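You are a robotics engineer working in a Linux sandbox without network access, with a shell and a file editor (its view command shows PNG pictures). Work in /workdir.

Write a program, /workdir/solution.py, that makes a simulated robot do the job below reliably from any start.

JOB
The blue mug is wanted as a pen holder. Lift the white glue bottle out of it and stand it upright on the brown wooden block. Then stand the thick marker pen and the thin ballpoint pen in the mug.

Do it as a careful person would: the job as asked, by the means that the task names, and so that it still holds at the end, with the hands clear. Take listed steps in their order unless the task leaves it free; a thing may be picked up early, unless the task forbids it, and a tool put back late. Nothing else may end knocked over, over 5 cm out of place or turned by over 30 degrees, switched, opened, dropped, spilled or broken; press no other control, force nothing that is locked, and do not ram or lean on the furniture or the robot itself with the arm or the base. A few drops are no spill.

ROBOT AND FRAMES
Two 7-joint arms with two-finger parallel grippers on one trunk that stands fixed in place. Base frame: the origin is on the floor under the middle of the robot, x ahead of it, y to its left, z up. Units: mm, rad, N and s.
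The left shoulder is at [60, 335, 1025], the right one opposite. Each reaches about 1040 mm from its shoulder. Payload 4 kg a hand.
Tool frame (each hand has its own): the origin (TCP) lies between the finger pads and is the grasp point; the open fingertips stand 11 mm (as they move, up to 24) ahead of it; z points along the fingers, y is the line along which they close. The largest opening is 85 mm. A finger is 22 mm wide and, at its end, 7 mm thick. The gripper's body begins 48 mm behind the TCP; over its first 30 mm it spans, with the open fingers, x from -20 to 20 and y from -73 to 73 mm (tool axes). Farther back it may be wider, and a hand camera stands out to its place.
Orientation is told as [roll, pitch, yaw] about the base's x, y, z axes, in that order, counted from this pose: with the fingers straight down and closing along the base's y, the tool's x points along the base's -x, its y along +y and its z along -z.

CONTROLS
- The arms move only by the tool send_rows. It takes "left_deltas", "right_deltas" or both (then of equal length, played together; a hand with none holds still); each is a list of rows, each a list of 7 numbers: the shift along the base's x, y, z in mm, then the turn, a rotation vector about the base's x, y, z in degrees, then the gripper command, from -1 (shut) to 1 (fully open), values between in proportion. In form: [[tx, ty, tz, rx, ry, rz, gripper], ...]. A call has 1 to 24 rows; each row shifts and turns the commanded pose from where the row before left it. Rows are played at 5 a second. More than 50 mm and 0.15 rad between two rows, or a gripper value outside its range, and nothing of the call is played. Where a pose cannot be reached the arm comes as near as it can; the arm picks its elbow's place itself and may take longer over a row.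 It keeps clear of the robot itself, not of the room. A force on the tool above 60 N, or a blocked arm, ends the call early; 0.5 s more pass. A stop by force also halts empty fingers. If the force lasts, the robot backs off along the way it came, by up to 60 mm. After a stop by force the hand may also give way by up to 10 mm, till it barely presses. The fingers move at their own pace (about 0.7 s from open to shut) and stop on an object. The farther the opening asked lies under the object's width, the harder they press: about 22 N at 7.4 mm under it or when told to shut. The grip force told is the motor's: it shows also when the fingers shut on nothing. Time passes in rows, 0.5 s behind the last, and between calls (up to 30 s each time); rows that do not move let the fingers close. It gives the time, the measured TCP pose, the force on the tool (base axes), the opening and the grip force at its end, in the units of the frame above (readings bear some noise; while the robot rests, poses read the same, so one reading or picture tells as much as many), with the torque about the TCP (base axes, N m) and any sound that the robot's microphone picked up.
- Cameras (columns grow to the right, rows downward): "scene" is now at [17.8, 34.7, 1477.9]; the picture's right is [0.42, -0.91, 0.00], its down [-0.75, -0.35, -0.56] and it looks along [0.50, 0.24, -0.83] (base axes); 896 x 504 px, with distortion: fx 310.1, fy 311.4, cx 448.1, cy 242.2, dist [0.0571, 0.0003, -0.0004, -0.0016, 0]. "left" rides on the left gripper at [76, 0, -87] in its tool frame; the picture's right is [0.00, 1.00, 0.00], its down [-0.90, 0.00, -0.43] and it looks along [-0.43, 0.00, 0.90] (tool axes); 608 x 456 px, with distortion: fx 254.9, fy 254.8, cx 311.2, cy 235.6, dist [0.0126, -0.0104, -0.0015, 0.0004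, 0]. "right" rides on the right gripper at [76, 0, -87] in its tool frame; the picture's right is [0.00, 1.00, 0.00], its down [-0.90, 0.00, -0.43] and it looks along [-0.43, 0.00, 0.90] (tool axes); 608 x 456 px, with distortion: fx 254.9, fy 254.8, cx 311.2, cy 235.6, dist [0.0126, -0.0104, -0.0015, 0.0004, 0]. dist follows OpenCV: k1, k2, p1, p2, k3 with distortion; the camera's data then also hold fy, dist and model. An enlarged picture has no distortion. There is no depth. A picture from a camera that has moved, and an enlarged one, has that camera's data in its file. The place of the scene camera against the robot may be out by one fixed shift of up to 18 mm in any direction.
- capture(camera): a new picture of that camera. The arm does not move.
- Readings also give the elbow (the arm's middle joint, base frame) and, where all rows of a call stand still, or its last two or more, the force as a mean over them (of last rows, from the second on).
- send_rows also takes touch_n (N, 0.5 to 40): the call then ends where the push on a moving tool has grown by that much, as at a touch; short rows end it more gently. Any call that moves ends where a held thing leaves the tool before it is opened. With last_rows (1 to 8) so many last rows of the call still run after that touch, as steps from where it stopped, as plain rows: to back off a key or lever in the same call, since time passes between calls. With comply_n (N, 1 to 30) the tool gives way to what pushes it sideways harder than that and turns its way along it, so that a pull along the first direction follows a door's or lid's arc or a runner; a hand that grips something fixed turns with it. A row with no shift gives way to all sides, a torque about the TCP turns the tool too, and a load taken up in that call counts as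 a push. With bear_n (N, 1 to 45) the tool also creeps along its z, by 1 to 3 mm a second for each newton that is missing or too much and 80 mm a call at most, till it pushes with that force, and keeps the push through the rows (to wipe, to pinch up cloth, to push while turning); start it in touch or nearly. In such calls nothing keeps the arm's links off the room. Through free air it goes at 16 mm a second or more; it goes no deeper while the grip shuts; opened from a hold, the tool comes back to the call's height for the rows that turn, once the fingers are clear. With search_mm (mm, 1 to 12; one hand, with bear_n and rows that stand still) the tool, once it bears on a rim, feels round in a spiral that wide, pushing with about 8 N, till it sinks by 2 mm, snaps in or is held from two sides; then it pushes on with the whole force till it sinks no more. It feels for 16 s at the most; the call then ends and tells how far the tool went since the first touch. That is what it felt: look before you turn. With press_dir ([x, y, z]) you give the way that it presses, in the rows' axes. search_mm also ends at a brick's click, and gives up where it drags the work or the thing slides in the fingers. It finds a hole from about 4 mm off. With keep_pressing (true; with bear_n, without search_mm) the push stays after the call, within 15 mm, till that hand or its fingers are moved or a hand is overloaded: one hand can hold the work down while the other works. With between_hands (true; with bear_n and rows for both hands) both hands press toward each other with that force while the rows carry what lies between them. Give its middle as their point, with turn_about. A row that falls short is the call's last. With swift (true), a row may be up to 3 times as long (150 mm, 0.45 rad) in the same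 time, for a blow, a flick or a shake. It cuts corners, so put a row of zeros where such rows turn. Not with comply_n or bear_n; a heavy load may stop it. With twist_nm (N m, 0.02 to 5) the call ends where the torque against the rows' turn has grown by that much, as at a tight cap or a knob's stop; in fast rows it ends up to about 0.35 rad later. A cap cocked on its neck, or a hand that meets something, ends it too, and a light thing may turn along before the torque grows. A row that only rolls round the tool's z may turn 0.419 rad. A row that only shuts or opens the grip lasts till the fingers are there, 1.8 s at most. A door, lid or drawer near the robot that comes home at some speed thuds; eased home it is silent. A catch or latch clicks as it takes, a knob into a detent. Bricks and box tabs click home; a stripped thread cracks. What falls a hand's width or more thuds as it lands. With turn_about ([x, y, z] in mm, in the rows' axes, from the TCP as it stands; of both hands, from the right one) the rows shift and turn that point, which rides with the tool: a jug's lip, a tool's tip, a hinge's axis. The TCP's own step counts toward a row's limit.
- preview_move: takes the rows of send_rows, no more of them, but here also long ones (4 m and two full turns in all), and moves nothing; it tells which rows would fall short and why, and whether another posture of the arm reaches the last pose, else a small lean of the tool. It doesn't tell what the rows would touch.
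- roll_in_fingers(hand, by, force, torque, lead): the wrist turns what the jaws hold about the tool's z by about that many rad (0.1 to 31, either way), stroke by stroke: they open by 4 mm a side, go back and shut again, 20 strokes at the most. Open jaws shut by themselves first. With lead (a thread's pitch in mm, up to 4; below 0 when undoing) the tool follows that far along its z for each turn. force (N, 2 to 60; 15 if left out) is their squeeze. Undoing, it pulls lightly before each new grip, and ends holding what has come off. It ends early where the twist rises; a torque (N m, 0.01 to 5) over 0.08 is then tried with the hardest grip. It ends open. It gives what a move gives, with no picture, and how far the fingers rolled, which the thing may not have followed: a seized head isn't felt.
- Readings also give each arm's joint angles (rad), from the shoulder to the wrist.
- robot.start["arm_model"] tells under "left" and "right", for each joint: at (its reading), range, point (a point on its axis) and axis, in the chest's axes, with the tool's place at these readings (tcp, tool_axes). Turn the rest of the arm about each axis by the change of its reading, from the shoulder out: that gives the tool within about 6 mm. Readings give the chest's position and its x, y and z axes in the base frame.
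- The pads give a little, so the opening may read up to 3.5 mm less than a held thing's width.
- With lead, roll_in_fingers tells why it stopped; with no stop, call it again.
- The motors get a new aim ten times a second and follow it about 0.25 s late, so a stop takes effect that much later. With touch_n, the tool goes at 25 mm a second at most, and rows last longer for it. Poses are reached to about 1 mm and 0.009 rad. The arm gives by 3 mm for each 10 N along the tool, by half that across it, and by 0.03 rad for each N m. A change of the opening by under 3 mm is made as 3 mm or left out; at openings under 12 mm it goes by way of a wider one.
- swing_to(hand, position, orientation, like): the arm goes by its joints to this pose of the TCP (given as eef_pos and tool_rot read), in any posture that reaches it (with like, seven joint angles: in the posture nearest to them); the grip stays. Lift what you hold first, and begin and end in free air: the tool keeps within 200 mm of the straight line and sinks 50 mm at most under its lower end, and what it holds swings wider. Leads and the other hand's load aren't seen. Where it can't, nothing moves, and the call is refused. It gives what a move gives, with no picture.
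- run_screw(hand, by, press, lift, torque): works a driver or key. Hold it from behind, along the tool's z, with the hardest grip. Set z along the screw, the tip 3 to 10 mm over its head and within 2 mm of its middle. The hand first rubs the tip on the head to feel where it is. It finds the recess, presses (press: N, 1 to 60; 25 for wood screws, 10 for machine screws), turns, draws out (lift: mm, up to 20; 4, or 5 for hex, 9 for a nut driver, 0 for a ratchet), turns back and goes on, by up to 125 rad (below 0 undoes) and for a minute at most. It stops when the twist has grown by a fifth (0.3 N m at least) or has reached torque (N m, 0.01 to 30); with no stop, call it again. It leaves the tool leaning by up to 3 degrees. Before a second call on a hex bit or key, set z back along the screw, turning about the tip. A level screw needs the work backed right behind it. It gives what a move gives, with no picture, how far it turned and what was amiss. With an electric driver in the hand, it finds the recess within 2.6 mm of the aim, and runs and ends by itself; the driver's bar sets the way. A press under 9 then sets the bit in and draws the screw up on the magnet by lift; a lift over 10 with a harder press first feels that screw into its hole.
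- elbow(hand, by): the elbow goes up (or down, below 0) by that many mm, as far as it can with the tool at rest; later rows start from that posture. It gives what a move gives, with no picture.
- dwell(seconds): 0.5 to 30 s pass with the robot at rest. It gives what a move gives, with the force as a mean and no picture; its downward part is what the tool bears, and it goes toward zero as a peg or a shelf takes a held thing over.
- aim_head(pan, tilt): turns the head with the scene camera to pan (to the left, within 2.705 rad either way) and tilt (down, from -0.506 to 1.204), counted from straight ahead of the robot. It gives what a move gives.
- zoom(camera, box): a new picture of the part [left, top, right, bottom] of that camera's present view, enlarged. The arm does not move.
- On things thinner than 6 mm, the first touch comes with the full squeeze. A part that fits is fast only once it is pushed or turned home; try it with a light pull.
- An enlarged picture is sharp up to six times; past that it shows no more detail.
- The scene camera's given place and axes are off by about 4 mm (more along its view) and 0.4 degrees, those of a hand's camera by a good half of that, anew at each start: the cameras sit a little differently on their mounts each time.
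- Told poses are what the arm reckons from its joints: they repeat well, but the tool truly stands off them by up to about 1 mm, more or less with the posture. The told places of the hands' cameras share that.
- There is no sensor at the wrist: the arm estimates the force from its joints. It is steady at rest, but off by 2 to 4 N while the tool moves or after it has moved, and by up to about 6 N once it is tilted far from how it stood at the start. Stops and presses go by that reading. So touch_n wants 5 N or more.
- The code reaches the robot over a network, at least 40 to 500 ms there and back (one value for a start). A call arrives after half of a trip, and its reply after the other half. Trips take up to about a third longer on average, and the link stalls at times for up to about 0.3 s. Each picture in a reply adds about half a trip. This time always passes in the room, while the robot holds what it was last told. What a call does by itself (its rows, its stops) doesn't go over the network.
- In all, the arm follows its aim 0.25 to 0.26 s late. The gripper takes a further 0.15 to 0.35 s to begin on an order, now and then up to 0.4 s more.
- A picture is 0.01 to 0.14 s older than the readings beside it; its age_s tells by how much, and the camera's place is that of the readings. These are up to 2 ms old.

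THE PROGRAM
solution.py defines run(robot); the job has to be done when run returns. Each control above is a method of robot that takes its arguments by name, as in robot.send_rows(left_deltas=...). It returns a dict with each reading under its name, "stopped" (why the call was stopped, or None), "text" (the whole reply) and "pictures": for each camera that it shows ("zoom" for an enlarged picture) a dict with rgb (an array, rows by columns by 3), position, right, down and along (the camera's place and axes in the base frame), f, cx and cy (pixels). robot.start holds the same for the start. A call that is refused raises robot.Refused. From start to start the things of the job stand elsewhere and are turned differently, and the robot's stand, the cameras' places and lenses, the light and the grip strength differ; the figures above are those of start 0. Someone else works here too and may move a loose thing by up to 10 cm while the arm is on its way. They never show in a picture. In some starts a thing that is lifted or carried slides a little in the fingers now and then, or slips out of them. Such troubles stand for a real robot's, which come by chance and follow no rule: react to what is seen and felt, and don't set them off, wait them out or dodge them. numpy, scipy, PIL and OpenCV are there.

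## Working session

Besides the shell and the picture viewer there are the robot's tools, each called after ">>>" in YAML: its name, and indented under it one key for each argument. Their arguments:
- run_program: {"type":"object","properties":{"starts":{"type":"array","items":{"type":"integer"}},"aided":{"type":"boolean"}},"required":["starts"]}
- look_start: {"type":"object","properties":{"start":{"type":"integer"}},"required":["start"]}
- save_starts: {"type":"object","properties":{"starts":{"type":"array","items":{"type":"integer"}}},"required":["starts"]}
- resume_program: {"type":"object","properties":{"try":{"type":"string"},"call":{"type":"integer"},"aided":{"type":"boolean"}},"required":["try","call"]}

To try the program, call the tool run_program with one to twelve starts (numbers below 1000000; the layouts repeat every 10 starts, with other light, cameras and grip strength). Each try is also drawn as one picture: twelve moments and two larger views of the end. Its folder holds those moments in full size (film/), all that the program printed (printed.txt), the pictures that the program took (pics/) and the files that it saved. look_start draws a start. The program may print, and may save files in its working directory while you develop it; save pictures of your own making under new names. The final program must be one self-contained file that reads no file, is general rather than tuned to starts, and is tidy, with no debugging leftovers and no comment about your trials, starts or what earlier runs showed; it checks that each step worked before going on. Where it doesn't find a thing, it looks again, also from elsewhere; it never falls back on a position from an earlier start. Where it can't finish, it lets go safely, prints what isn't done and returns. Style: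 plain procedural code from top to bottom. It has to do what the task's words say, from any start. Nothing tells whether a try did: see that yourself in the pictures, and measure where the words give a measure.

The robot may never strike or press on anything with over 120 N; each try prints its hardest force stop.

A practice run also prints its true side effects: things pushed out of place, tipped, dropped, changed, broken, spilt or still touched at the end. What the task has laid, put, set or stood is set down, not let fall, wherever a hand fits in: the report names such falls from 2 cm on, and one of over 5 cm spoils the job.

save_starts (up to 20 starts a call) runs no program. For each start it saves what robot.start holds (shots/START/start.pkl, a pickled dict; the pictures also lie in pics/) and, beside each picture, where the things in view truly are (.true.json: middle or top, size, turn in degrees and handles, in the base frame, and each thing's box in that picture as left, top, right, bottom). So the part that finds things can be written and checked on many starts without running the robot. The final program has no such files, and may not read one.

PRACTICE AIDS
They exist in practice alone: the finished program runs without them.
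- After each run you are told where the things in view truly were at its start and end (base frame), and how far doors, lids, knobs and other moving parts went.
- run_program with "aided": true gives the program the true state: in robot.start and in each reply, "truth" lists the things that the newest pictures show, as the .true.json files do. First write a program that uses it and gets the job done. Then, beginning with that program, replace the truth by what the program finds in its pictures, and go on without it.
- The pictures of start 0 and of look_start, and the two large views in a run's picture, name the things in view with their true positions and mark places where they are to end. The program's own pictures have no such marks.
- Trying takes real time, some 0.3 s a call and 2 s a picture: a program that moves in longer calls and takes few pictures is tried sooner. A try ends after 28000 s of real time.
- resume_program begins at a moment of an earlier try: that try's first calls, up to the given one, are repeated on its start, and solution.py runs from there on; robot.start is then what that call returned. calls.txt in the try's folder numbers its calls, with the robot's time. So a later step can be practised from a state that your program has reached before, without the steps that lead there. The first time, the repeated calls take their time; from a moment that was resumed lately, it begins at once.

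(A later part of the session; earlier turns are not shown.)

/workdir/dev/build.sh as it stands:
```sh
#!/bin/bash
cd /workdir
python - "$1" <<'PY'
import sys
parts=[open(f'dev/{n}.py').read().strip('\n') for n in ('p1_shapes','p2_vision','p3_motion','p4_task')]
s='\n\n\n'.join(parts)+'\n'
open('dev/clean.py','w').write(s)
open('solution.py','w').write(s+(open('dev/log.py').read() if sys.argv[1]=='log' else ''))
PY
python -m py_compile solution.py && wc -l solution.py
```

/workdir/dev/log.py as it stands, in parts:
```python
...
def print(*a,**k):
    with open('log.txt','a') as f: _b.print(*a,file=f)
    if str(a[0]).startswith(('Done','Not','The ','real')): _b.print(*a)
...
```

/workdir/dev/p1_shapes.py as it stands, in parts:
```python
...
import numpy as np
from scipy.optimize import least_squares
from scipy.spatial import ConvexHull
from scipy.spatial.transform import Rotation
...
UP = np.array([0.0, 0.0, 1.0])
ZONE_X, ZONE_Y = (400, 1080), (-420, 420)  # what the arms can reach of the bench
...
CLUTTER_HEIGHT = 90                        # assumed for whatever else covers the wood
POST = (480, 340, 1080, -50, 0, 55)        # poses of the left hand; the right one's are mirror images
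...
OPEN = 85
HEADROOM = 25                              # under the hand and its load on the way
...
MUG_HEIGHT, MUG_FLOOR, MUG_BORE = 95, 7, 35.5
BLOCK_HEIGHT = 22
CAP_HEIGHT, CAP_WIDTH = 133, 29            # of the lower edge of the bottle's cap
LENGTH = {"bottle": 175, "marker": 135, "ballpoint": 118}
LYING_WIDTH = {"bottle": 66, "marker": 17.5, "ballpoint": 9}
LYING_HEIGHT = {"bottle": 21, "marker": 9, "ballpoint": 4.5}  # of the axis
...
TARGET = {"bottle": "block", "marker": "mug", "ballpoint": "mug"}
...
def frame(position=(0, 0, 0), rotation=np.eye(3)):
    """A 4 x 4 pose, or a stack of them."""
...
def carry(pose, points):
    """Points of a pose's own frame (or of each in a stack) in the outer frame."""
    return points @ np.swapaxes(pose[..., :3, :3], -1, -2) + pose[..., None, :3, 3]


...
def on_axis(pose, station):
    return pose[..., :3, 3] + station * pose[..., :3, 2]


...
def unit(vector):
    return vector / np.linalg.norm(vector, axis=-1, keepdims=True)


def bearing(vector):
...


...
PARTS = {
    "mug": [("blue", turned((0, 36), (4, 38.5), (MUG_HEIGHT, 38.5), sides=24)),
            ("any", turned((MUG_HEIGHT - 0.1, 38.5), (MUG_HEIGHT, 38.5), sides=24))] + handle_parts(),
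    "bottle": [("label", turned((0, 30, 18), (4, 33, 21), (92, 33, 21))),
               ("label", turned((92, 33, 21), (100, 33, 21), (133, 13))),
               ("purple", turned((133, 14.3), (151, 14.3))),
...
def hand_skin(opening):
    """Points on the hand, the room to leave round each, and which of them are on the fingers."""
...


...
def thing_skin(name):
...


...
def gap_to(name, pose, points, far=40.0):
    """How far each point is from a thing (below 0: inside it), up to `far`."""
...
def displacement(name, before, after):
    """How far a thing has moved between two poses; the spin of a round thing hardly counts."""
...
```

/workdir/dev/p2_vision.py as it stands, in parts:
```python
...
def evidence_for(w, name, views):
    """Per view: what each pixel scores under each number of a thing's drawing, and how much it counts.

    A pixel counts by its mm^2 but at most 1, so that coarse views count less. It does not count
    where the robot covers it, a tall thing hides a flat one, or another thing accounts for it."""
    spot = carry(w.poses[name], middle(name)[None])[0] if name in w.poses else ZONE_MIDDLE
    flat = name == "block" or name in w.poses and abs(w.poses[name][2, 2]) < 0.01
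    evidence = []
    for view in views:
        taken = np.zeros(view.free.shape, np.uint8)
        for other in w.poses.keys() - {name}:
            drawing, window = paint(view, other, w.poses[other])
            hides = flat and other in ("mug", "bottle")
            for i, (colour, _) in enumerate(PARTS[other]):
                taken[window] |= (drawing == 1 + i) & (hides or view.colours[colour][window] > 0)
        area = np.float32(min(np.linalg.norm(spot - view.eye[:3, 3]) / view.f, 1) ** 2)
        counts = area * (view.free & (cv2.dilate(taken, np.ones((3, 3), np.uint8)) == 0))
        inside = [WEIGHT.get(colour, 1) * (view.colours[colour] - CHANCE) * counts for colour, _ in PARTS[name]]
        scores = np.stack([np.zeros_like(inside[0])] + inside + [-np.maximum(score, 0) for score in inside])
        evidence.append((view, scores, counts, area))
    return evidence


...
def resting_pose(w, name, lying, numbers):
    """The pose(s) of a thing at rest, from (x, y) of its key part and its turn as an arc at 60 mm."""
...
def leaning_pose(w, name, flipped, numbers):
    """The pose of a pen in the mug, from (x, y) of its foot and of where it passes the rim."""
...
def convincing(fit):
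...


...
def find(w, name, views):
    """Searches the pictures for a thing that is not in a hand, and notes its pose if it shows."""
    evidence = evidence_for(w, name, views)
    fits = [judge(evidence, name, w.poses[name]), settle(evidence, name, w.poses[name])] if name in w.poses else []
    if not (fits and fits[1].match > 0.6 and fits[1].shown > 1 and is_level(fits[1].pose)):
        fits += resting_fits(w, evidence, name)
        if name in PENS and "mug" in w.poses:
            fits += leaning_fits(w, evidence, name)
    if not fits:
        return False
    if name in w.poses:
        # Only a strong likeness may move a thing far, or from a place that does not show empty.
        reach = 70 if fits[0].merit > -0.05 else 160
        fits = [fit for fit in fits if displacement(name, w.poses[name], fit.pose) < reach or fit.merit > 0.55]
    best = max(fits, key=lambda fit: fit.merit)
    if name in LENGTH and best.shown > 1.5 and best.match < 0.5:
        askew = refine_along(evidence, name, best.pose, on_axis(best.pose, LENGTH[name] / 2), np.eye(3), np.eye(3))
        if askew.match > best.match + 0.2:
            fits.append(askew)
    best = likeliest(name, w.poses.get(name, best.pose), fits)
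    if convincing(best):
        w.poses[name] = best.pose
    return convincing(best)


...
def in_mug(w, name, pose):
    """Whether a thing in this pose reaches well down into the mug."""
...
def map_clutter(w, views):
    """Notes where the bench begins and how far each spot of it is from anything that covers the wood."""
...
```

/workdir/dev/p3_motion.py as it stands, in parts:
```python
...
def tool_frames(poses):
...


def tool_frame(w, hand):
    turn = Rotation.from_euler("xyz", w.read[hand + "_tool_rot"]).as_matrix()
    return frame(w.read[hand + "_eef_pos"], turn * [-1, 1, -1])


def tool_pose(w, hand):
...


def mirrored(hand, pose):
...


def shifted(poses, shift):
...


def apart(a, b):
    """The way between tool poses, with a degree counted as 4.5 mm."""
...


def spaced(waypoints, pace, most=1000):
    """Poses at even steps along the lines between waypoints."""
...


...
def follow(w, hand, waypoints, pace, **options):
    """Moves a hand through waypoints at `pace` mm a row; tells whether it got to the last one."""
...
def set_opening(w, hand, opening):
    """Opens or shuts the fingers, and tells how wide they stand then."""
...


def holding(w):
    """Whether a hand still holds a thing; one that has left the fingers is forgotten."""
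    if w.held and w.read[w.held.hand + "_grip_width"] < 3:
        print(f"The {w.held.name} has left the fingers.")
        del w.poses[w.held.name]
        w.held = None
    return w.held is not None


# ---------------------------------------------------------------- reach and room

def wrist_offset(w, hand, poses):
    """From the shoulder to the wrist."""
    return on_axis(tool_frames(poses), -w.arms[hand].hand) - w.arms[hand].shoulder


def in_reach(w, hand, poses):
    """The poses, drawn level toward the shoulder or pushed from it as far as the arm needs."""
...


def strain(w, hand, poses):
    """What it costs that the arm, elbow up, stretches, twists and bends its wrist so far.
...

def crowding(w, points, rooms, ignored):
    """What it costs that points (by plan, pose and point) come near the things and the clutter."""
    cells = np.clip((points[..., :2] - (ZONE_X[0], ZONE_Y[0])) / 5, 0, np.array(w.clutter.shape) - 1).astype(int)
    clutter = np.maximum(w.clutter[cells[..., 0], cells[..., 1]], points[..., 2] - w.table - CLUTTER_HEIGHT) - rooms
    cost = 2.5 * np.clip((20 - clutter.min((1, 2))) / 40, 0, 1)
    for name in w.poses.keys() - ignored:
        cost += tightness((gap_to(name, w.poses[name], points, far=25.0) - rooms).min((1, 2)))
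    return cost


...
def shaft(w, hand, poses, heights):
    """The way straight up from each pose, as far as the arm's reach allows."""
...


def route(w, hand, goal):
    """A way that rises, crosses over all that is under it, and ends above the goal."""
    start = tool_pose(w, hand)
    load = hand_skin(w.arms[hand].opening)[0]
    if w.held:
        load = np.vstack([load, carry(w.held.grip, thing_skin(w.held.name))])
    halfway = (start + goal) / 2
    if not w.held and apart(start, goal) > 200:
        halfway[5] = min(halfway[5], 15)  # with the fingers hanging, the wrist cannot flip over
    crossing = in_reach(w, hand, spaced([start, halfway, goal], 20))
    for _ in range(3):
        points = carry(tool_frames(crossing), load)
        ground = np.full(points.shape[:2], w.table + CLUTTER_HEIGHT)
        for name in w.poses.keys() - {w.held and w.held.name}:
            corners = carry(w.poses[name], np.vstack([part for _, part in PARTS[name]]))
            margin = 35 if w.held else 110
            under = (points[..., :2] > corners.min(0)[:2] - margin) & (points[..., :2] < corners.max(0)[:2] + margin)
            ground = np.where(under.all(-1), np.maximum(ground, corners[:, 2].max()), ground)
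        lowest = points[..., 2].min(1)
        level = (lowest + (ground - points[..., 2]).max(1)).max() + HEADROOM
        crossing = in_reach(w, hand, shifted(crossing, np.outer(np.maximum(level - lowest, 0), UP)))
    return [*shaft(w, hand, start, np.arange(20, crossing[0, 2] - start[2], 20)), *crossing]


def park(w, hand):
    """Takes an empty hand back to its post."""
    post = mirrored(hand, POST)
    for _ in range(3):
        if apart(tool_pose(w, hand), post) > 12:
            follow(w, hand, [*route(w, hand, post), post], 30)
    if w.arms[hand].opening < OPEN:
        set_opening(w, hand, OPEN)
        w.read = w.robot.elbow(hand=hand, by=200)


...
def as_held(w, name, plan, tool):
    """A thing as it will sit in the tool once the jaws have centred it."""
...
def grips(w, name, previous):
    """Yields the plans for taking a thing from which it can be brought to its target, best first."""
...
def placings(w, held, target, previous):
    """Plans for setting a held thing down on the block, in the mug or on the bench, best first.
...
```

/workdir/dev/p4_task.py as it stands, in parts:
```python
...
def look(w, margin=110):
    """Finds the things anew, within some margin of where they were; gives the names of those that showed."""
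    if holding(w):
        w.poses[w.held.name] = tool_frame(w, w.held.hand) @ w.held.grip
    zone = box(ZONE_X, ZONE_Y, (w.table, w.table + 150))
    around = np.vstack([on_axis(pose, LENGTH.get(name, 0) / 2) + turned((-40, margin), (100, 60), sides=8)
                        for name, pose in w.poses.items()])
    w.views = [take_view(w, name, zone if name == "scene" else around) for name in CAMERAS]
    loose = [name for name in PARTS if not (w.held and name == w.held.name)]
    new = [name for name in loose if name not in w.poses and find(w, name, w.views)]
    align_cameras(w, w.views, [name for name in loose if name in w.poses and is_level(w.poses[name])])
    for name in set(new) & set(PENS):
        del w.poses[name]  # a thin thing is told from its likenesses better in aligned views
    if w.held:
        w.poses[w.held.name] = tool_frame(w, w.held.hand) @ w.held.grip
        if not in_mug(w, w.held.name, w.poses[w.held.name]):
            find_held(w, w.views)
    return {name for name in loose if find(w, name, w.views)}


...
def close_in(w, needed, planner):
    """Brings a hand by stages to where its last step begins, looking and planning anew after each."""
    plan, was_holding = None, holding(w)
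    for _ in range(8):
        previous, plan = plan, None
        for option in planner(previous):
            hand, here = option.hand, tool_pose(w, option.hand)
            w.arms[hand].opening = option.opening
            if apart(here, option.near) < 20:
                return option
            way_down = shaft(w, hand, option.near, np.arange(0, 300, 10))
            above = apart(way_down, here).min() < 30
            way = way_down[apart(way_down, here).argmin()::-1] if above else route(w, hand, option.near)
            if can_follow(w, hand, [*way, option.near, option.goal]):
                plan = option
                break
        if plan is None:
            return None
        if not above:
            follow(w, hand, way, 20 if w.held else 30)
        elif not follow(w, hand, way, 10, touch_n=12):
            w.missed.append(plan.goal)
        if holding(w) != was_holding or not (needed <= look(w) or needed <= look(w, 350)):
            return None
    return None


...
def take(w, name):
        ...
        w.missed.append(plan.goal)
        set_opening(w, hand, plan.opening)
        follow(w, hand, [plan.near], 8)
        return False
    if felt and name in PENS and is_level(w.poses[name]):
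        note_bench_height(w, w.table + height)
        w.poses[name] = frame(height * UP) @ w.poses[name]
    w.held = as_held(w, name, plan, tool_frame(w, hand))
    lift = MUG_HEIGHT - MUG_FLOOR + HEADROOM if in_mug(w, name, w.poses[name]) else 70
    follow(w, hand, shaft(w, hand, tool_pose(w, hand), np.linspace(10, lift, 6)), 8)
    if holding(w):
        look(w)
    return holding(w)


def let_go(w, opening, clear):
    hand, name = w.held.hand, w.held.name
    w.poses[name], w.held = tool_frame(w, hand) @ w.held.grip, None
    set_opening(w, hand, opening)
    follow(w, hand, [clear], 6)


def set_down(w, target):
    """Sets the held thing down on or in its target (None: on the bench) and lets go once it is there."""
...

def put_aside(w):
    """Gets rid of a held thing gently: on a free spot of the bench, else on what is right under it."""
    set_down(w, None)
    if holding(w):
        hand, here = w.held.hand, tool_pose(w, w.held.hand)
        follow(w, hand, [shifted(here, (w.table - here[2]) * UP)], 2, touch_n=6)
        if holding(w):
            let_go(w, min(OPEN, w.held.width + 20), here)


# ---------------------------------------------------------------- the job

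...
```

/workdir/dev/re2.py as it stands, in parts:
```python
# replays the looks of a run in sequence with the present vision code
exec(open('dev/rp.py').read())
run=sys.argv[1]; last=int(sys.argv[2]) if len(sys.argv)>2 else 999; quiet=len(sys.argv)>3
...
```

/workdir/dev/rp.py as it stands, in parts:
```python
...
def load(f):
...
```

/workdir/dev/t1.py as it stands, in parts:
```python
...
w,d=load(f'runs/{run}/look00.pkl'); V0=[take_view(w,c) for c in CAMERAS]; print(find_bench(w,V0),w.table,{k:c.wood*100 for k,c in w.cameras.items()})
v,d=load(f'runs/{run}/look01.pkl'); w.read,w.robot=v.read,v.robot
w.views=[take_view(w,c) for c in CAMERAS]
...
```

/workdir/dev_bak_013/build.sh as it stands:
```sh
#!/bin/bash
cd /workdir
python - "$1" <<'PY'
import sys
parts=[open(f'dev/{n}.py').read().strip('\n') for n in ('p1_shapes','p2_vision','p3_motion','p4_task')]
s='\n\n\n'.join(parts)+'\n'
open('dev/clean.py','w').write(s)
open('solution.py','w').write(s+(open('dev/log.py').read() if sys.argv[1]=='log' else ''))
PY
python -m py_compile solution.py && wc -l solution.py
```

```bash
cd /workdir; python - <<'PY'
def sub(f,a,b):
    s=open(f).read(); assert s.count(a)==1,(f,a,s.count(a)); open(f,'w').write(s.replace(a,b))
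S,V,M,T='dev/p1_shapes.py','dev/p2_vision.py','dev/p3_motion.py','dev/p4_task.py'
sub(S,'from scipy.optimize import least_squares\n','from scipy.ndimage import maximum_filter1d\nfrom scipy.optimize import least_squares\n')
sub(S,'''CAP_HEIGHT, CAP_WIDTH = 133, 29            # of the lower edge of the bottle's cap
''','''CAP_HEIGHT, CAP_WIDTH = 133, 29            # of the lower edge of the bottle's cap
NOZZLE_ABOVE_CAP = 32                      # where fingers that slide off the cap catch again
''')
sub(V,'''            hides = flat and other in ("mug", "bottle")
''','''            hides = other == "mug" and flat or other == "bottle" and name != "mug"
''')
sub(V,'''where the robot covers it, a tall thing hides a flat one, or another thing accounts for it."""''','''where the robot or a taller thing covers it, or another thing accounts for it."""''')
sub(V,'''        fits = [fit for fit in fits if displacement(name, w.poses[name], fit.pose) < reach or fit.merit > 0.55]
    best =''','''        fits = [fit for fit in fits if displacement(name, w.poses[name], fit.pose) < reach or fit.merit > 0.55]
    best =''')
sub(V,'''    if convincing(best):
        w.poses[name] = best.pose
    return convincing(best)
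''','''    found = convincing(best) and (name in w.poses or best.merit > 0.15)
    if found:
        w.poses[name] = best.pose
    return found
''')
s=open(M).read()
a=s.index('def holding(w):'); b=s.index('# ---------------------------------------------------------------- reach and room')
s=s[:a]+'''def holding(w):
    """Whether a hand still holds a thing, going by its opening; one that has left it is forgotten."""
    if not w.held:
        return False
    name, width = w.held.name, w.read[w.held.hand + "_grip_width"]
    if width < 3:
        print(f"The {name} has left the fingers.")
        del w.poses[name]
        w.held = None
    elif w.held.width == CAP_WIDTH and width < 18:
        print("The bottle has slid down and hangs by its nozzle.")
        w.held.grip, w.held.width = w.held.grip @ frame(-NOZZLE_ABOVE_CAP * UP), width
    return w.held is not None


'''+s[b:]
a=s.index('def route(w, hand, goal):'); b=s.index('def park(w, hand):')
s=s[:a]+'''def ground_under(w, points):
    """The height that points must keep above. An empty hand leaves room for things being moved."""
    margin, clutter = (40, np.clip(40 - 2 * off_clutter(w, points), 0, CLUTTER_HEIGHT)) if w.held else (110, CLUTTER_HEIGHT)
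    ground = np.full(points.shape[:-1], w.table) + clutter
    for name in w.poses.keys() - {w.held and w.held.name}:
        corners = carry(w.poses[name], np.vstack([part for _, part in PARTS[name]]))
        under = (points[..., :2] > corners.min(0)[:2] - margin) & (points[..., :2] < corners.max(0)[:2] + margin)
        ground = np.where(under.all(-1), np.maximum(ground, corners[:, 2].max()), ground)
    return ground


def route(w, hand, goal):
    """A way over all that is under it, to above the goal: level for an empty hand, low for a load."""
    start = tool_pose(w, hand)
    halfway = (start + goal) / 2
    body = hand_skin(w.arms[hand].opening)[0]
    if w.held:
        body = np.vstack([body, carry(w.held.grip, thing_skin(w.held.name))])
    elif apart(start, goal) > 200:
        halfway[5] = min(halfway[5], 15)  # with the fingers hanging, the wrist cannot flip over
    crossing = in_reach(w, hand, spaced([start, halfway, goal], 20))
    for _ in range(3):
        points = carry(tool_frames(crossing), body)
        lowest = points[..., 2].min(1)
        needed = lowest + (ground_under(w, points) - points[..., 2]).max(1) + HEADROOM
        level = maximum_filter1d(needed, 3) if w.held else np.maximum(needed.max(), lowest)
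        crossing = in_reach(w, hand, shifted(crossing, np.outer(level - lowest, UP)))
    return [*shaft(w, hand, start, np.arange(20, crossing[0, 2] - start[2], 20)), *crossing]


'''+s[b:]
open(M,'w').write(s)
sub(M,'''def crowding(w, points, rooms, ignored):
    """What it costs that points (by plan, pose and point) come near the things and the clutter."""
    cells = np.clip((points[..., :2] - (ZONE_X[0], ZONE_Y[0])) / 5, 0, np.array(w.clutter.shape) - 1).astype(int)
    clutter = np.maximum(w.clutter[cells[..., 0], cells[..., 1]], points[..., 2] - w.table - CLUTTER_HEIGHT) - rooms
''','''def off_clutter(w, points):
    """How far points are, seen from above, from whatever else covers the bench (below 0: over it)."""
    cells = np.clip((points[..., :2] - (ZONE_X[0], ZONE_Y[0])) / 5, 0, np.array(w.clutter.shape) - 1).astype(int)
    return w.clutter[cells[..., 0], cells[..., 1]]


def crowding(w, points, rooms, ignored):
    """What it costs that points (by plan, pose and point) come near the things and the clutter."""
    clutter = np.maximum(off_clutter(w, points), points[..., 2] - w.table - CLUTTER_HEIGHT) - rooms
''')
sub(T,'''    lift = MUG_HEIGHT - MUG_FLOOR + HEADROOM if in_mug(w, name, w.poses[name]) else 70
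    follow(w, hand, shaft(w, hand, tool_pose(w, hand), np.linspace(10, lift, 6)), 8)
    if holding(w):
        look(w)
    return holding(w)


def let_go(w, opening, clear):
    hand, name = w.held.hand, w.held.name
    w.poses[name], w.held = tool_frame(w, hand) @ w.held.grip, None
    set_opening(w, hand, opening)
    follow(w, hand, [clear], 6)
''','''    lift = HEADROOM + (MUG_HEIGHT - MUG_FLOOR) * in_mug(w, name, w.poses[name])
    lifted = follow(w, hand, shaft(w, hand, tool_pose(w, hand), np.linspace(10, lift, 6)), 8)
    if holding(w) and not lifted:
        put_back(w)
    if holding(w):
        look(w)
    return holding(w)


def let_go(w, opening, clear):
    """Opens the fingers and draws them clear."""
    hand, name = w.held.hand, w.held.name
    pose = tool_frame(w, hand) @ w.held.grip
    if name == "bottle" and pose[2, 2] > 0.95:
        pose = resting_pose(w, name, False, np.r_[pose[:2, 3], 60 * np.radians(bearing(pose[:3, 0]))])
    w.poses[name], w.held = pose, None
    set_opening(w, hand, opening)
    follow(w, hand, [clear], 6)


def put_back(w):
    """Lowers the held thing on to what is right under it, and lets go."""
    hand, here = w.held.hand, tool_pose(w, w.held.hand)
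    follow(w, hand, [shifted(here, (w.table - here[2]) * UP)], 2, touch_n=6)
    if holding(w):
        let_go(w, min(OPEN, round(w.held.width + 25)), here)
''')
s=open(T).read()
a=s.index('def put_aside(w):'); b=s.index('# ---------------------------------------------------------------- the job')
s=s[:a]+s[b:]
s=s.replace('''        if holding(w):
            put_aside(w)''','''        if holding(w):
            set_down(w, None)
        if holding(w):
            put_back(w)''').replace("follow(w, hand, way, 20 if w.held else 30)","follow(w, hand, way, 15 if w.held else 30)")
open(T,'w').write(s)
PY
bash dev/build.sh log; cat > dev/pt3.py <<'PY'
# heights of carried things along their routes, with real clutter maps
exec(open('dev/rp.py').read())
def put(w,h,p):
    T=tool_frames(p); w.read[h+'_eef_pos']=T[:3,3]; w.read[h+'_tool_rot']=Rotation.from_matrix(T[:3,:3]*[-1,1,-1]).as_euler('xyz'); w.arms[h].heading=p[3]
for run in sys.argv[1:]:
    w,d=load(f'runs/{run}/look01.pkl'); w.missed=[]; look(w); map_clutter(w,w.views); print(run,'front',w.front)
    for n in TARGET:
        g=next(grips(w,n,None)); h=g.hand; put(w,h,g.goal); w.held=as_held(w,n,g,tool_frames(g.goal)); w.arms[h].opening=0
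        put(w,h,shifted(g.goal,(25+88*(n=='bottle'))*UP))
        p=placings(w,w.held,TARGET[n],None)[0]; r=spaced([tool_pose(w,h),*route(w,h,p.near)],10)
        com=np.array([on_axis(t@w.held.grip,LENGTH[n]/2) for t in tool_frames(r)]); s=np.r_[0,np.cumsum(np.linalg.norm(np.diff(com,axis=0),axis=1))]
        pts=carry(tool_frames(r),np.vstack([hand_skin(0)[0],carry(w.held.grip,thing_skin(n))]))
        print(' ',n[:3],g.key,'len',int(s[-1]),' '.join(f'{int(np.interp(x,s,com[:,0])-w.front)}/{int(np.interp(x,s,com[:,2])-w.table)}' for x in np.arange(0,s[-1],40)),'gap',int(min(gap_to(k,w.poses[k],pts).min() for k in w.poses if k!=n)),'strain',strain(w,h,r).max().round(1),'end',int(apart(r[-1],p.near)))
        P=tool_frames(p.goal)@w.held.grip
        if n=='bottle': w.poses[n]=P
        else:
            dd=unit((on_axis(P,LENGTH[n]-w.held.foot)-on_axis(P,w.held.foot))[:2]); w.poses[n]=leaning_pose(w,n,w.held.foot>0,np.r_[-20*dd,30*dd])
        w.held=None; put(w,h,mirrored(h,POST))
PY
python dev/pt3.py 013_start50 014_start61 015_start72 013_start53 014_start64 > my/o1.txt 2>&1 & python dev/pt3.py 013_start55 015_start76 015_start67 015_start68 013_start59 > my/o2.txt 2>&1; wait; cat my/o1.txt my/o2.txt
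```

```text
1308 solution.py
013_start50 front 545.0
  bot ('left', 0, 40) len 243 223/207 236/207 250/207 264/207 275/197 279/158 286/134 gap 24 strain 0.3 end 10
  mar ('left', -1, 42, 15, 20) len 383 64/34 68/70 82/76 87/68 99/86 125/107 139/142 158/175 196/184 232/187 gap 24 strain 1.0 end 0
  bal ('left', -1, 36, 0, 20) len 446 124/29 124/69 123/109 111/104 91/82 92/64 99/82 110/120 139/145 159/172 174/206 208/216 gap 22 strain 1.0 end 37
014_start61 front 595.0
  bot ('left', -30, 50) len 257 222/207 231/207 241/207 250/207 258/194 260/155 266/134 gap 24 strain 0.2 end 10
  mar ('left', 1, 36, 0, 20) len 310 81/34 110/57 121/77 129/108 135/146 154/180 191/183 226/186 gap 24 strain 0.9 end 0
  bal ('left', -1, 36, 0, 20) len 501 123/29 123/69 123/109 101/102 83/78 80/60 96/66 122/84 128/119 136/158 149/196 182/213 219/216 gap 23 strain 1.0 end 38
015_start72 front 600.0
  bot ('left', 15, 50) len 102 217/207 255/207 293/207 gap 25 strain 0.5 end 62
  mar ('right', 1, 36, 0, 20) len 399 40/33 56/55 69/71 73/84 96/91 120/100 121/140 134/176 163/185 193/187 gap 24 strain 1.0 end 0
  bal ('left', -1, 36, 0, 20) len 560 118/29 118/69 113/106 86/91 72/56 49/46 38/57 56/67 93/74 122/99 131/138 141/177 161/208 198/215 236/217 gap 24 strain 1.0 end 38
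013_start53 front 495.0
  bot ('left', 0, 40) len 172 221/207 221/207 220/207 219/207 219/199 gap 24 strain 0.1 end 46
  mar ('right', -1, 36, 15, 20) len 464 49/34 50/73 58/62 65/89 69/128 100/144 106/183 138/190 150/153 173/181 206/185 236/187 gap 24 strain 0.5 end 0
  bal ('left', -1, 42, 0, 20) len 526 123/29 123/69 123/109 123/149 127/167 106/151 101/112 93/102 108/121 131/129 148/164 161/201 197/213 234/216 gap 19 strain 1.0 end 37
014_start64 front 500.0
  bot ('right', 0, 40) len 248 220/207 226/207 232/207 238/207 243/204 245/165 247/134 gap 24 strain 0.1 end 10
  mar ('right', -1, 36, 0, 20) len 372 65/34 65/74 68/90 63/62 78/74 104/102 134/129 158/160 186/183 224/187 gap 22 strain 1.0 end 0
  bal ('left', -1, 36, 0, 20) len 433 119/29 119/69 119/109 124/113 111/89 117/90 129/115 141/145 154/183 179/210 218/213 gap 24 strain 1.0 end 37
013_start55 front 595.0
  bot ('right', 0, 50) len 251 224/207 238/207 252/207 265/207 278/200 284/167 290/134 gap 24 strain 0.2 end 10
  mar ('left', 1, 36, 0, 20) len 383 37/33 33/48 30/62 57/73 95/81 125/107 137/144 150/182 189/184 229/187 gap 24 strain 0.9 end 0
  bal ('left', -1, 36, 0, 20) len 552 125/29 125/69 118/105 85/98 67/66 53/43 39/52 60/62 97/72 118/104 134/140 148/177 171/208 209/213 gap 24 strain 1.0 end 38
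015_start76 front 545.0
  bot ('right', 0, 40) len 216 223/207 254/207 285/207 315/207 337/188 344/150 gap 24 strain 0.7 end 10
  mar ('left', -1, 36, 0, 20) len 298 39/34 70/57 100/78 125/109 141/145 159/179 196/185 235/187 gap 24 strain 0.9 end 0
  bal ('left', -1, 36, 0, 20) len 501 123/29 123/69 123/109 106/109 83/88 73/61 73/60 102/73 121/107 137/141 147/179 167/211 205/214 gap 24 strain 1.0 end 37
015_start67 front 545.0
  bot ('right', 0, 40) len 253 225/207 237/207 249/207 261/207 273/201 279/167 283/134 gap 24 strain 0.2 end 10
  mar ('left', 1, 36, 0, 20) len 288 87/34 97/61 124/81 126/121 134/160 161/181 199/184 238/187 gap 24 strain 0.9 end 0
  bal ('left', -1, 36, 0, 20) len 517 123/29 123/69 123/109 110/110 91/90 84/66 89/61 111/81 126/114 138/145 150/183 176/211 215/214 gap 23 strain 0.9 end 38
015_start68 front 600.0
  bot ('right', 0, 50) len 266 221/207 238/207 256/207 274/207 291/207 303/180 309/142 gap 24 strain 0.2 end 10
  mar ('left', -1, 36, 0, 20) len 292 51/34 68/62 98/76 118/109 139/141 157/176 193/185 232/187 gap 24 strain 0.9 end 0
  bal ('left', -1, 36, 0, 20) len 500 120/29 120/69 117/104 84/90 61/66 46/59 60/58 91/71 109/105 128/139 147/174 170/206 207/214 gap 25 strain 1.0 end 37
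013_start59 front 550.0
  bot ('right', 0, 40) len 269 219/207 234/207 250/207 265/207 280/206 284/169 290/134 gap 24 strain 0.2 end 10
  mar ('right', -1, 36, 0, 20) len 609 128/34 133/68 134/108 131/136 115/141 95/147 77/135 74/96 83/71 83/88 117/85 120/121 127/160 153/184 191/185 229/187 gap 24 strain 1.0 end 0
  bal ('left', -1, 36, 0, 20) len 481 119/29 119/69 119/109 109/103 90/84 87/62 104/73 126/101 135/138 146/177 165/211 203/215 241/216 gap 24 strain 1.0 end 37
```

```bash
cd /workdir; python - <<'PY'
def sub(f,a,b):
    s=open(f).read(); assert s.count(a)==1,(f,a,s.count(a)); open(f,'w').write(s.replace(a,b))
S,V,M,T='dev/p1_shapes.py','dev/p2_vision.py','dev/p3_motion.py','dev/p4_task.py'
sub(M,'''    margin, clutter = (40, np.clip(40 - 2 * off_clutter(w, points), 0, CLUTTER_HEIGHT)) if w.held else (110, CLUTTER_HEIGHT)
    ground = np.full(points.shape[:-1], w.table) + clutter
''','''    margin = HEADROOM if w.held else 115
    ground = w.table + np.clip(margin - 2 * off_clutter(w, points), 0 if w.held else CLUTTER_HEIGHT, CLUTTER_HEIGHT)
''')
sub(M,'''        under = (points[..., :2] > corners.min(0)[:2] - margin) & (points[..., :2] < corners.max(0)[:2] + margin)
        ground = np.where(under.all(-1), np.maximum(ground, corners[:, 2].max()), ground)
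''','''        sides = ConvexHull(corners[:, :2]).equations
        over = (points[..., :2] @ sides[:, :2].T + sides[:, 2]).max(-1) < margin
        ground = np.where(over, np.maximum(ground, corners[:, 2].max()), ground)
''')
sub(M,'''        body = np.vstack([body, carry(w.held.grip, thing_skin(w.held.name))])
''','''        body = np.vstack([body, carry(w.held.grip, thing_skin(w.held.name))])
        halfway[3] = (2 * start[3] + goal[3]) / 3  # raised before it is turned, a pen stays over the bench
''')
PY
bash dev/build.sh log; python dev/pt3.py 013_start50 014_start61 015_start72 013_start53 014_start64 > my/o1.txt 2>&1 & python dev/pt3.py 013_start55 015_start76 015_start67 015_start68 013_start59 > my/o2.txt 2>&1; wait; cat my/o1.txt my/o2.txt
```

```text
1310 solution.py
013_start50 front 545.0
  bot ('left', 0, 40) len 242 223/207 236/207 250/207 262/199 266/160 273/134 287/134 gap 24 strain 0.3 end 10
  mar ('left', -1, 42, 15, 20) len 331 64/34 87/50 106/64 116/82 142/100 163/131 175/169 207/185 244/187 gap 24 strain 0.9 end 0
  bal ('left', -1, 36, 0, 20) len 367 124/29 123/64 118/73 109/54 127/64 132/102 151/130 166/159 180/194 206/216 gap 22 strain 1.0 end 37
014_start61 front 595.0
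  bot ('left', -30, 50) len 256 222/207 231/207 240/207 250/207 254/176 256/138 266/134 gap 24 strain 0.2 end 10
  mar ('left', 1, 36, 0, 20) len 314 81/34 114/54 127/72 135/84 156/115 165/153 186/183 222/186 gap 24 strain 0.9 end 0
  bal ('left', -1, 36, 0, 20) len 440 123/29 125/64 109/48 92/52 89/62 110/71 142/87 150/125 154/165 168/201 202/215 237/217 gap 23 strain 1.0 end 38
015_start72 front 600.0
  bot ('left', 15, 50) len 102 217/207 255/207 293/207 gap 25 strain 0.5 end 62
  mar ('right', 1, 36, 0, 20) len 401 40/33 60/52 79/69 76/83 94/92 121/96 148/103 149/143 161/178 191/187 221/187 gap 24 strain 0.9 end 0
  bal ('left', -1, 36, 0, 20) len 499 118/29 113/63 90/39 64/46 47/55 45/65 74/73 113/79 140/107 150/145 160/184 181/215 218/216 gap 24 strain 1.0 end 38
013_start53 front 495.0
  bot ('left', 0, 40) len 221 221/207 221/207 220/207 219/207 219/194 218/155 gap 24 strain 0.1 end 10
  mar ('right', -1, 36, 15, 20) len 387 49/34 55/69 74/53 98/74 121/90 152/88 168/124 181/161 203/185 234/187 gap 24 strain 0.4 end 0
  bal ('left', -1, 42, 0, 20) len 357 123/29 123/68 136/74 134/60 137/73 148/109 168/142 185/178 206/211 gap 19 strain 0.9 end 37
014_start64 front 500.0
  bot ('right', 0, 40) len 248 220/207 226/207 232/207 238/207 242/187 243/149 247/134 gap 24 strain 0.1 end 10
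  mar ('right', -1, 36, 0, 20) len 302 65/34 70/70 82/62 107/87 136/113 161/141 177/178 214/186 gap 22 strain 0.9 end 0
  bal ('left', -1, 36, 0, 20) len 388 119/29 123/64 137/55 125/57 128/70 144/102 156/137 166/176 184/210 222/214 gap 24 strain 0.9 end 37
013_start55 front 595.0
  bot ('right', 0, 50) len 255 224/207 238/207 252/207 265/201 270/166 276/134 289/134 gap 24 strain 0.2 end 10
  mar ('left', 1, 36, 0, 20) len 372 37/33 43/50 44/64 68/76 105/82 138/103 152/138 164/176 199/185 238/187 gap 24 strain 0.9 end 0
  bal ('left', -1, 36, 0, 20) len 464 125/29 119/63 96/40 69/44 54/53 65/64 102/71 129/94 154/124 170/159 203/177 216/213 gap 24 strain 1.0 end 38
015_start76 front 545.0
  bot ('right', 0, 40) len 215 223/207 254/207 285/207 298/177 305/139 335/134 gap 24 strain 0.3 end 10
  mar ('left', -1, 36, 0, 20) len 312 39/34 72/54 103/72 128/87 150/120 158/159 184/184 222/186 gap 24 strain 0.9 end 0
  bal ('left', -1, 36, 0, 20) len 418 123/29 125/62 106/47 86/51 78/61 97/70 132/87 152/121 163/159 195/177 208/214 gap 24 strain 1.0 end 37
015_start67 front 545.0
  bot ('right', 0, 40) len 261 225/207 237/207 249/207 261/207 267/178 270/140 281/134 gap 24 strain 0.2 end 10
  mar ('left', 1, 36, 0, 20) len 283 87/34 109/59 133/81 144/112 150/151 167/182 204/185 243/187 gap 24 strain 0.9 end 0
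  bal ('left', -1, 36, 0, 20) len 450 123/29 126/64 114/54 99/50 92/59 106/68 138/87 153/121 160/161 172/198 202/214 240/216 gap 23 strain 1.0 end 38
015_start68 front 600.0
  bot ('right', 0, 50) len 275 221/207 238/207 256/207 270/197 275/158 285/134 303/134 gap 24 strain 0.2 end 10
  mar ('left', -1, 36, 0, 20) len 288 51/34 81/55 107/74 133/98 152/131 167/167 196/185 236/187 gap 24 strain 0.8 end 0
  bal ('left', -1, 36, 0, 20) len 414 120/29 118/62 93/39 70/46 71/58 103/67 133/91 157/122 179/153 190/191 213/215 gap 25 strain 1.0 end 37
013_start59 front 550.0
  bot ('right', 0, 40) len 269 219/207 234/207 250/207 265/207 270/171 275/134 290/134 gap 24 strain 0.2 end 10
  mar ('right', -1, 36, 0, 20) len 598 128/34 136/63 135/102 131/138 114/145 94/151 88/115 85/76 85/69 94/84 130/87 137/122 142/162 163/185 201/186 gap 24 strain 1.0 end 0
  bal ('left', -1, 36, 0, 20) len 429 119/29 122/62 115/51 96/56 91/66 115/74 142/101 150/139 158/178 178/210 215/216 gap 24 strain 1.0 end 37
```

>>> run_program:
  starts: [67,72,40,66]
  aided: true

```text
start 67: the program ran to its end; ended at 306 s after 179 calls; force stops 0; side effects: none; picture: runs/020_start67/film.png
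truly, at the start (base frame, mm): glue bottle middle [770.0, 20.0, 859.0], turned -90.0 degrees; burnishing block middle [832.0, -177.0, 776.0], turned 155.0 degrees; marker pen middle [631.0, 42.0, 774.0], turned -123.0 degrees; mug middle [770.0, 2.0, 812.0], turned -90.0 degrees; ballpoint pen middle [670.0, -140.0, 769.0], turned -90.0 degrees
truly, at the end (base frame, mm): glue bottle middle [834.0, -176.0, 874.0], turned -74.0 degrees; burnishing block middle [832.0, -177.0, 776.0], turned 155.0 degrees; marker pen middle [784.0, 5.0, 839.0], turned -63.0 degrees; mug middle [770.0, 2.0, 812.0], turned -90.0 degrees; ballpoint pen middle [749.0, 32.0, 829.0], turned -75.0 degrees; scrubbing brush middle [707.0, -310.0, 802.0], turned 0.0 degrees; belt blank middle [740.0, 406.0, 737.0], its own corners [[1150.0, 413.0, 770.0], [536.0, 423.0, 771.0], [516.0, 403.0, 489.0], [1060.0, 383.0, 773.0]], 100% lying open; belt blank middle [737.0, 397.0, 726.0], its own corners [[1152.0, 402.0, 761.0], [526.0, 388.0, 618.0], [532.0, 320.0, 459.0], [1065.0, 371.0, 772.0]], 100% lying open
truly, parts that move: desk lamp switch slides from 0 (shut) to 2 (open) mm: -0 at the start, -0 to -0 on the way, -0 at the end
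The ballpoint has left the fingers.
Done: the glue bottle stands on the block, and both pens stand in the mug.
real 289 cpu 67

start 72: the program ran to its end; ended at 297 s after 170 calls; force stops 0; side effects: none; picture: runs/020_start72/film.png
truly, at the start (base frame, mm): glue bottle middle [820.0, 70.0, 859.0], turned -90.0 degrees; burnishing block middle [917.0, 100.0, 776.0], turned -85.0 degrees; marker pen middle [641.0, -152.0, 774.0], turned 123.0 degrees; mug middle [820.0, 52.0, 812.0], turned -90.0 degrees; ballpoint pen middle [720.0, -90.0, 769.0], turned -90.0 degrees
truly, at the end (base frame, mm): glue bottle middle [917.0, 99.0, 874.0], turned -79.0 degrees; burnishing block middle [917.0, 100.0, 776.0], turned -85.0 degrees; marker pen middle [835.0, 82.0, 839.0], turned 43.0 degrees; mug middle [819.0, 51.0, 812.0], turned -90.0 degrees; ballpoint pen middle [839.0, 64.0, 827.0], turned -143.0 degrees; scrubbing brush middle [757.0, -260.0, 802.0], turned 0.0 degrees
The bottle has slid down and hangs by its nozzle.
The bottle has slid down and hangs by its nozzle.
Done: the glue bottle stands on the block, and both pens stand in the mug.
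real 261 cpu 53

start 40: the program ran to its end; ended at 221 s after 127 calls; force stops 0; side effects: none; picture: runs/020_start40/film.png
truly, at the start (base frame, mm): glue bottle middle [770.0, 120.0, 859.0], turned -90.0 degrees; burnishing block middle [834.0, -59.0, 776.0], turned -85.0 degrees; marker pen middle [594.0, -38.0, 774.0], turned -115.0 degrees; mug middle [770.0, 102.0, 812.0], turned -90.0 degrees; ballpoint pen middle [670.0, -40.0, 769.0], turned -90.0 degrees
truly, at the end (base frame, mm): glue bottle middle [835.0, -59.0, 874.0], turned -95.0 degrees; burnishing block middle [834.0, -59.0, 776.0], turned -85.0 degrees; marker pen middle [793.0, 125.0, 839.0], turned -148.0 degrees; mug middle [770.0, 102.0, 812.0], turned -90.0 degrees; ballpoint pen middle [777.0, 100.0, 829.0], turned 119.0 degrees; scrubbing brush middle [707.0, -210.0, 802.0], turned 0.0 degrees
truly, parts that move: desk lamp switch slides from 0 (shut) to 2 (open) mm: -0 at the start, -0 to -0 on the way, -0 at the end
Done: the glue bottle stands on the block, and both pens stand in the mug.
real 210 cpu 44

start 66: the program ran to its end; ended at 231 s after 127 calls; force stops 0; side effects: none; picture: runs/020_start66/film.png
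truly, at the start (base frame, mm): glue bottle middle [770.0, 20.0, 859.0], turned -90.0 degrees; burnishing block middle [894.0, -84.0, 776.0], turned 97.0 degrees; marker pen middle [585.0, 33.0, 774.0], turned -84.0 degrees; mug middle [770.0, 2.0, 812.0], turned -90.0 degrees; ballpoint pen middle [670.0, -140.0, 769.0], turned -90.0 degrees; scrubbing brush middle [707.0, -310.0, 802.0], turned 0.0 degrees
truly, at the end (base frame, mm): glue bottle middle [895.0, -82.0, 874.0], turned -94.0 degrees; burnishing block middle [894.0, -84.0, 776.0], turned 97.0 degrees; marker pen middle [788.0, 10.0, 839.0], turned 159.0 degrees; mug middle [770.0, 2.0, 812.0], turned -90.0 degrees; ballpoint pen middle [784.0, 26.0, 827.0], turned 159.0 degrees; scrubbing brush middle [707.0, -310.0, 802.0], turned 0.0 degrees; belt blank middle [740.0, 406.0, 737.0], its own corners [[1150.0, 413.0, 770.0], [536.0, 423.0, 771.0], [516.0, 403.0, 489.0], [1060.0, 383.0, 773.0]], 100% lying open; belt blank middle [737.0, 397.0, 726.0], its own corners [[1152.0, 402.0, 761.0], [526.0, 388.0, 618.0], [532.0, 320.0, 459.0], [1065.0, 371.0, 772.0]], 100% lying open
truly, parts that move: desk lamp switch slides from 0 (shut) to 2 (open) mm: -0 at the start, -0 to -0 on the way, -0 at the end; kitchen scale tare button slides from 0 (shut) to 2 (open) mm: -0 at the start, -0 to -0 on the way, -0 at the end
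Done: the glue bottle stands on the block, and both pens stand in the mug.
real 220 cpu 49
```

```bash
cd /workdir; cp dev/clean.py dev/clean_020.py; grep -n -B9 -A5 "left the fingers" runs/020_start67/log.txt | sed -e 's/, /,/g' -e 's/ q\[[^]]*\]//' -e 's/ | mug.*| bal/ bal/'| cut -c1-200; echo; sed -n 8,75p runs/020_start72/log.txt | sed -e 's/, /,/g' -e 's/ q\[[^]]*\]//' -e 's/ | blo.*//'| cut -c1-170
```

```text
80-   t160 l n24 [670,-83,790,90,0,-36] w28.8 F[2.4,-0.1,1.9] STOP stopped in row 19 (left hand): the force on the tool changed by as much as  
81-   t161 l n2 [670,-82,792,90,0,-36] w28.8 F[1.2,-1.0,0.3]  
82-   t162 l n1 [670,-82,792,90,0,-36] w9.2 F[0.9,-0.8,0.3]  
83-   t164 l n4 [670,-82,817,90,0,-36] w9.2 F[1.5,-3.0,0.2]  
84-LOOK15 tb765.2 cpu1.9  bal held m0.49 s1.7 @[669,-138,794] y-90 e-0 d[0,2,0]
85-   grip foot [-79.9   0.   86.5] top [15.3  0.  16.8] axis [-46.2  -0.   33.9]
86-CLOSE_IN {'mug'} ballpoint
87-  plan left cost3.86 goal[742,43,892,-66,1,54]  [-41.8   0.9  -0.2 -18.    1.8   4.5] cpu0.8
88-   t171 l n24 [642,-7,873,52,0,-3] w0.0 F[3.6,-0.5,0.8] STOP stopped in row 18 (left hand): the held thing left the tool; the commanded  
89:The ballpoint has left the fingers.
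90-  NO PLAN
91-   t176 l n20 [480,340,1081,-50,0,55] w0.0 F[2.0,-2.2,0.3]  
92-   t178 l n1 [480,340,1080,-50,0,55] w85.1 F[3.2,-4.5,-1.1]  
93-   elbow {'hand': 'left','by': 200} [-1.2,0.2,-0.6,2.0,-1.0,1.1,2.0] None
94-LOOK16 tb765.2 cpu2.5  bal m0.49 s2.9 @[640,-51,770] y-126 e0 d[2,2,1]

LOOK2 tb763.4 cpu1.3  | mug m0.88 s1.9 d[-1,-2,-2] | bot m0.69 s2.0 d[-3,0,-1]
  plan left cost1.35 goal[807,77,925,-34,0,50] ('left',-15,50)  cpu0.1
   t28 l n1 [807,77,995,-34,0,50] w70.5 F[1.5,-3.7,-0.2]  
   t32 l n15 [808,77,936,-35,0,50] w70.5 F[1.8,-3.8,1.3]  
   t35 l n12 [806,78,924,-34,0,50] w70.5 F[-0.1,-3.8,0.3]  
   t37 l n1 [806,78,924,-34,0,50] w29.7 F[-0.1,-3.8,-0.5]  
   t38 l n15 [806,77,961,-34,0,50] w11.7 F[0.0,-5.0,-0.2] STOP stopped in row 5 (left hand): the held thing left the tool; the commanded p 
The bottle has slid down and hangs by its nozzle.
   t40 l n24 [807,77,960,-34,0,50] w9.3 F[0.5,-4.2,0.2] STOP stopped in row 5 (left hand): the force on the tool changed by as much as w 
   t42 l n1 [806,78,960,-34,0,50] w37.2 F[1.2,-4.2,0.1]  
   t43 l n1 [806,78,960,-34,0,50] w37.2 F[1.1,-3.0,1.1]  
   t47 l n16 [480,340,1080,-50,0,55] w37.2 F[2.0,-5.3,0.1]  
   t48 l n1 [481,340,1080,-50,0,55] w85.2 F[2.1,-5.6,0.5]  
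   elbow {'hand': 'left','by': 200} [-0.9,0.2,-0.3,2.0,-1.0,1.2,2.1] None
LOOK3 tb763.5 cpu1.1  | mug m0.91 s1.9 d[-1,-2,-2] | bot m0.75 s1.6 d[-2,1,-1]
CLOSE_IN {'bottle'} None
  plan left cost1.35 goal[808,78,925,-34,0,50] ('left',-15,50)  cpu0.4
   t56 l n15 [807,77,995,-34,0,50] w70.5 F[1.5,-3.8,-1.9]  
LOOK4 tb763.5 cpu1.1  | mug m0.88 s1.9 d[-1,-1,-2] | bot m0.70 s2.1 d[-3,0,-1]
  plan left cost1.36 goal[807,77,925,-34,0,50] ('left',-15,50)  cpu0.1
   t59 l n1 [807,78,995,-34,0,50] w70.5 F[2.1,-4.1,-1.4]  
   t63 l n15 [806,78,936,-35,0,50] w70.5 F[0.3,-5.3,0.0]  
   t66 l n12 [807,77,924,-34,0,50] w70.5 F[0.6,-2.8,0.8]  
   t68 l n1 [807,77,924,-34,0,50] w29.1 F[1.3,-2.5,-1.8]  
   t69 l n15 [807,76,958,-34,0,50] w12.9 F[-0.4,-4.2,-2.8] STOP stopped in row 5 (left hand): the held thing left the tool; the commanded p 
The bottle has slid down and hangs by its nozzle.
   t72 l n24 [807,76,951,-34,0,51] w12.9 F[1.6,-4.4,-0.3] STOP stopped in row 8 (left hand): the force on the tool changed by as much as w 
   t73 l n1 [806,76,951,-34,0,50] w38.1 F[1.8,-6.0,1.2]  
   t74 l n2 [807,76,958,-34,0,50] w38.1 F[1.2,-3.8,-0.4]  
   t79 l n16 [479,339,1080,-50,0,55] w38.1 F[1.9,-4.9,-1.2]  
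   t80 l n1 [480,339,1080,-50,0,55] w85.2 F[2.0,-5.0,-1.2]  
   elbow {'hand': 'left','by': 200} [-1.1,0.2,-0.5,2.0,-1.0,1.1,2.0] None
LOOK5 tb763.4 cpu1.0  | mug m0.91 s1.9 d[-1,-2,-2] | bot m0.75 s1.6 d[-2,0,-1]
CLOSE_IN {'bottle'} None
  plan left cost1.36 goal[807,77,925,-34,0,50] ('left',-15,50)  cpu0.4
   t88 l n15 [806,78,994,-34,0,50] w70.5 F[0.8,-5.1,-0.8]  
LOOK6 tb763.4 cpu1.0  | mug m0.88 s1.9 d[-1,-2,-2] | bot m0.71 s2.1 d[-2,-1,-1]
  plan left cost1.36 goal[806,76,925,-34,0,50] ('left',-15,50)  cpu0.1
   t91 l n1 [806,77,994,-34,0,50] w70.5 F[-0.1,-3.8,-1.8]  
   t95 l n15 [806,77,937,-34,0,50] w70.5 F[1.6,-3.1,0.6]  
   t98 l n13 [806,76,925,-34,0,50] w70.5 F[1.3,-5.9,0.4]  
   t100 l n1 [806,77,925,-35,0,50] w29.1 F[2.0,-5.0,1.3]  
   t104 l n15 [807,76,1037,-35,0,50] w29.1 F[1.6,-4.0,-4.4]  
LOOK7 tb763.5 cpu1.1  | mug m0.88 s1.9 d[-1,-1,-2] | bot held m0.64 s1.6 @[817,69,970] y-94 e90 d[-2,1,-2]
   grip foot [-109.7    0.   109.2] top [24.2 -0.  -3.5] axis [ 43.8  -0.  -36.9]
CLOSE_IN {'block'} bottle
  plan left cost0.64 goal[903,104,940,-20,0,50]  [-4.7  0.   0.   0.   0.   0. ] cpu0.2
   t109 l n8 [902,103,1021,-20,0,50] w29.1 F[0.7,-4.7,-3.2]  
LOOK8 tb763.5 cpu1.6  | mug m0.86 s1.9 d[-1,-1,-2] | bot held m0.55 s1.7 @[914,98,954] y-79 e90 d[-2,-1,-2]
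   grip foot [-109.7    0.   109.2] top [24.2 -0.  -3.5] axis [ 43.8  -0.  -36.9]
  plan left cost-0.06 goal[903,104,940,-20,0,50]  [-4.7  0.   0.   0.   0.   0. ] cpu0.2
   t115 l n6 [903,105,974,-20,0,50] w29.1 F[1.7,-5.9,-2.9]  
LOOK9 tb763.5 cpu1.7  | mug m0.88 s1.9 d[-1,-2,-2] | bot held m0.61 s1.4 @[915,100,907] y-79 e90 d[-2,0,-2]
   grip foot [-109.7    0.   109.2] top [24.2 -0.  -3.5] axis [ 43.8  -0.  -36.9]
  plan left cost-0.06 goal[903,104,940,-20,0,50]  [-4.7  0.   0.   0.   0.   0. ] cpu0.2
   t119 l n1 [903,104,976,-20,0,50] w29.1 F[0.7,-4.2,-4.3]  
   t121 l n6 [903,104,951,-20,0,50] w29.1 F[0.5,-5.5,-3.0]  
   t125 l n24 [903,104,940,-20,0,50] w29.1 F[2.1,-5.7,0.3] STOP stopped in row 18 (left hand): the force on the tool changed by as much as  
LOOK10 tb763.5 cpu1.7  | mug m0.89 s1.9 d[-1,-1,-2] | bot held m0.69 s1.4 @[915,99,873] y-79 e90 d[-2,0,-2]
   grip foot [-109.7    0.   109.2] top [24.2  0.  -3.5] axis [ 43.8   0.  -36.9]
   t130 l n1 [903,104,940,-20,0,50] w54.9 F[1.8,-5.7,0.1]  
   t132 l n10 [880,111,990,-20,0,50] w54.9 F[0.1,-3.4,-2.1]  
   t136 l n17 [480,340,1080,-50,0,55] w54.9 F[1.7,-5.2,-0.4]  
   t138 l n1 [480,341,1080,-50,0,55] w84.9 F[2.0,-5.7,0.2]  
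   elbow {'hand': 'left','by': 200} [-1.1,0.2,-0.5,2.0,-1.0,1.1,2.0] None
LOOK11 tb763.4 cpu1.1  | mug m0.90 s1.9 d[0,-2,-2] | bot m0.76 s1.7 d[-2,1,-1]
CLOSE_IN {'marker'} None
  plan right cost1.41 goal[606,-105,790,124,0,-36] ('right',1,36,0,20)  cpu0.9
```

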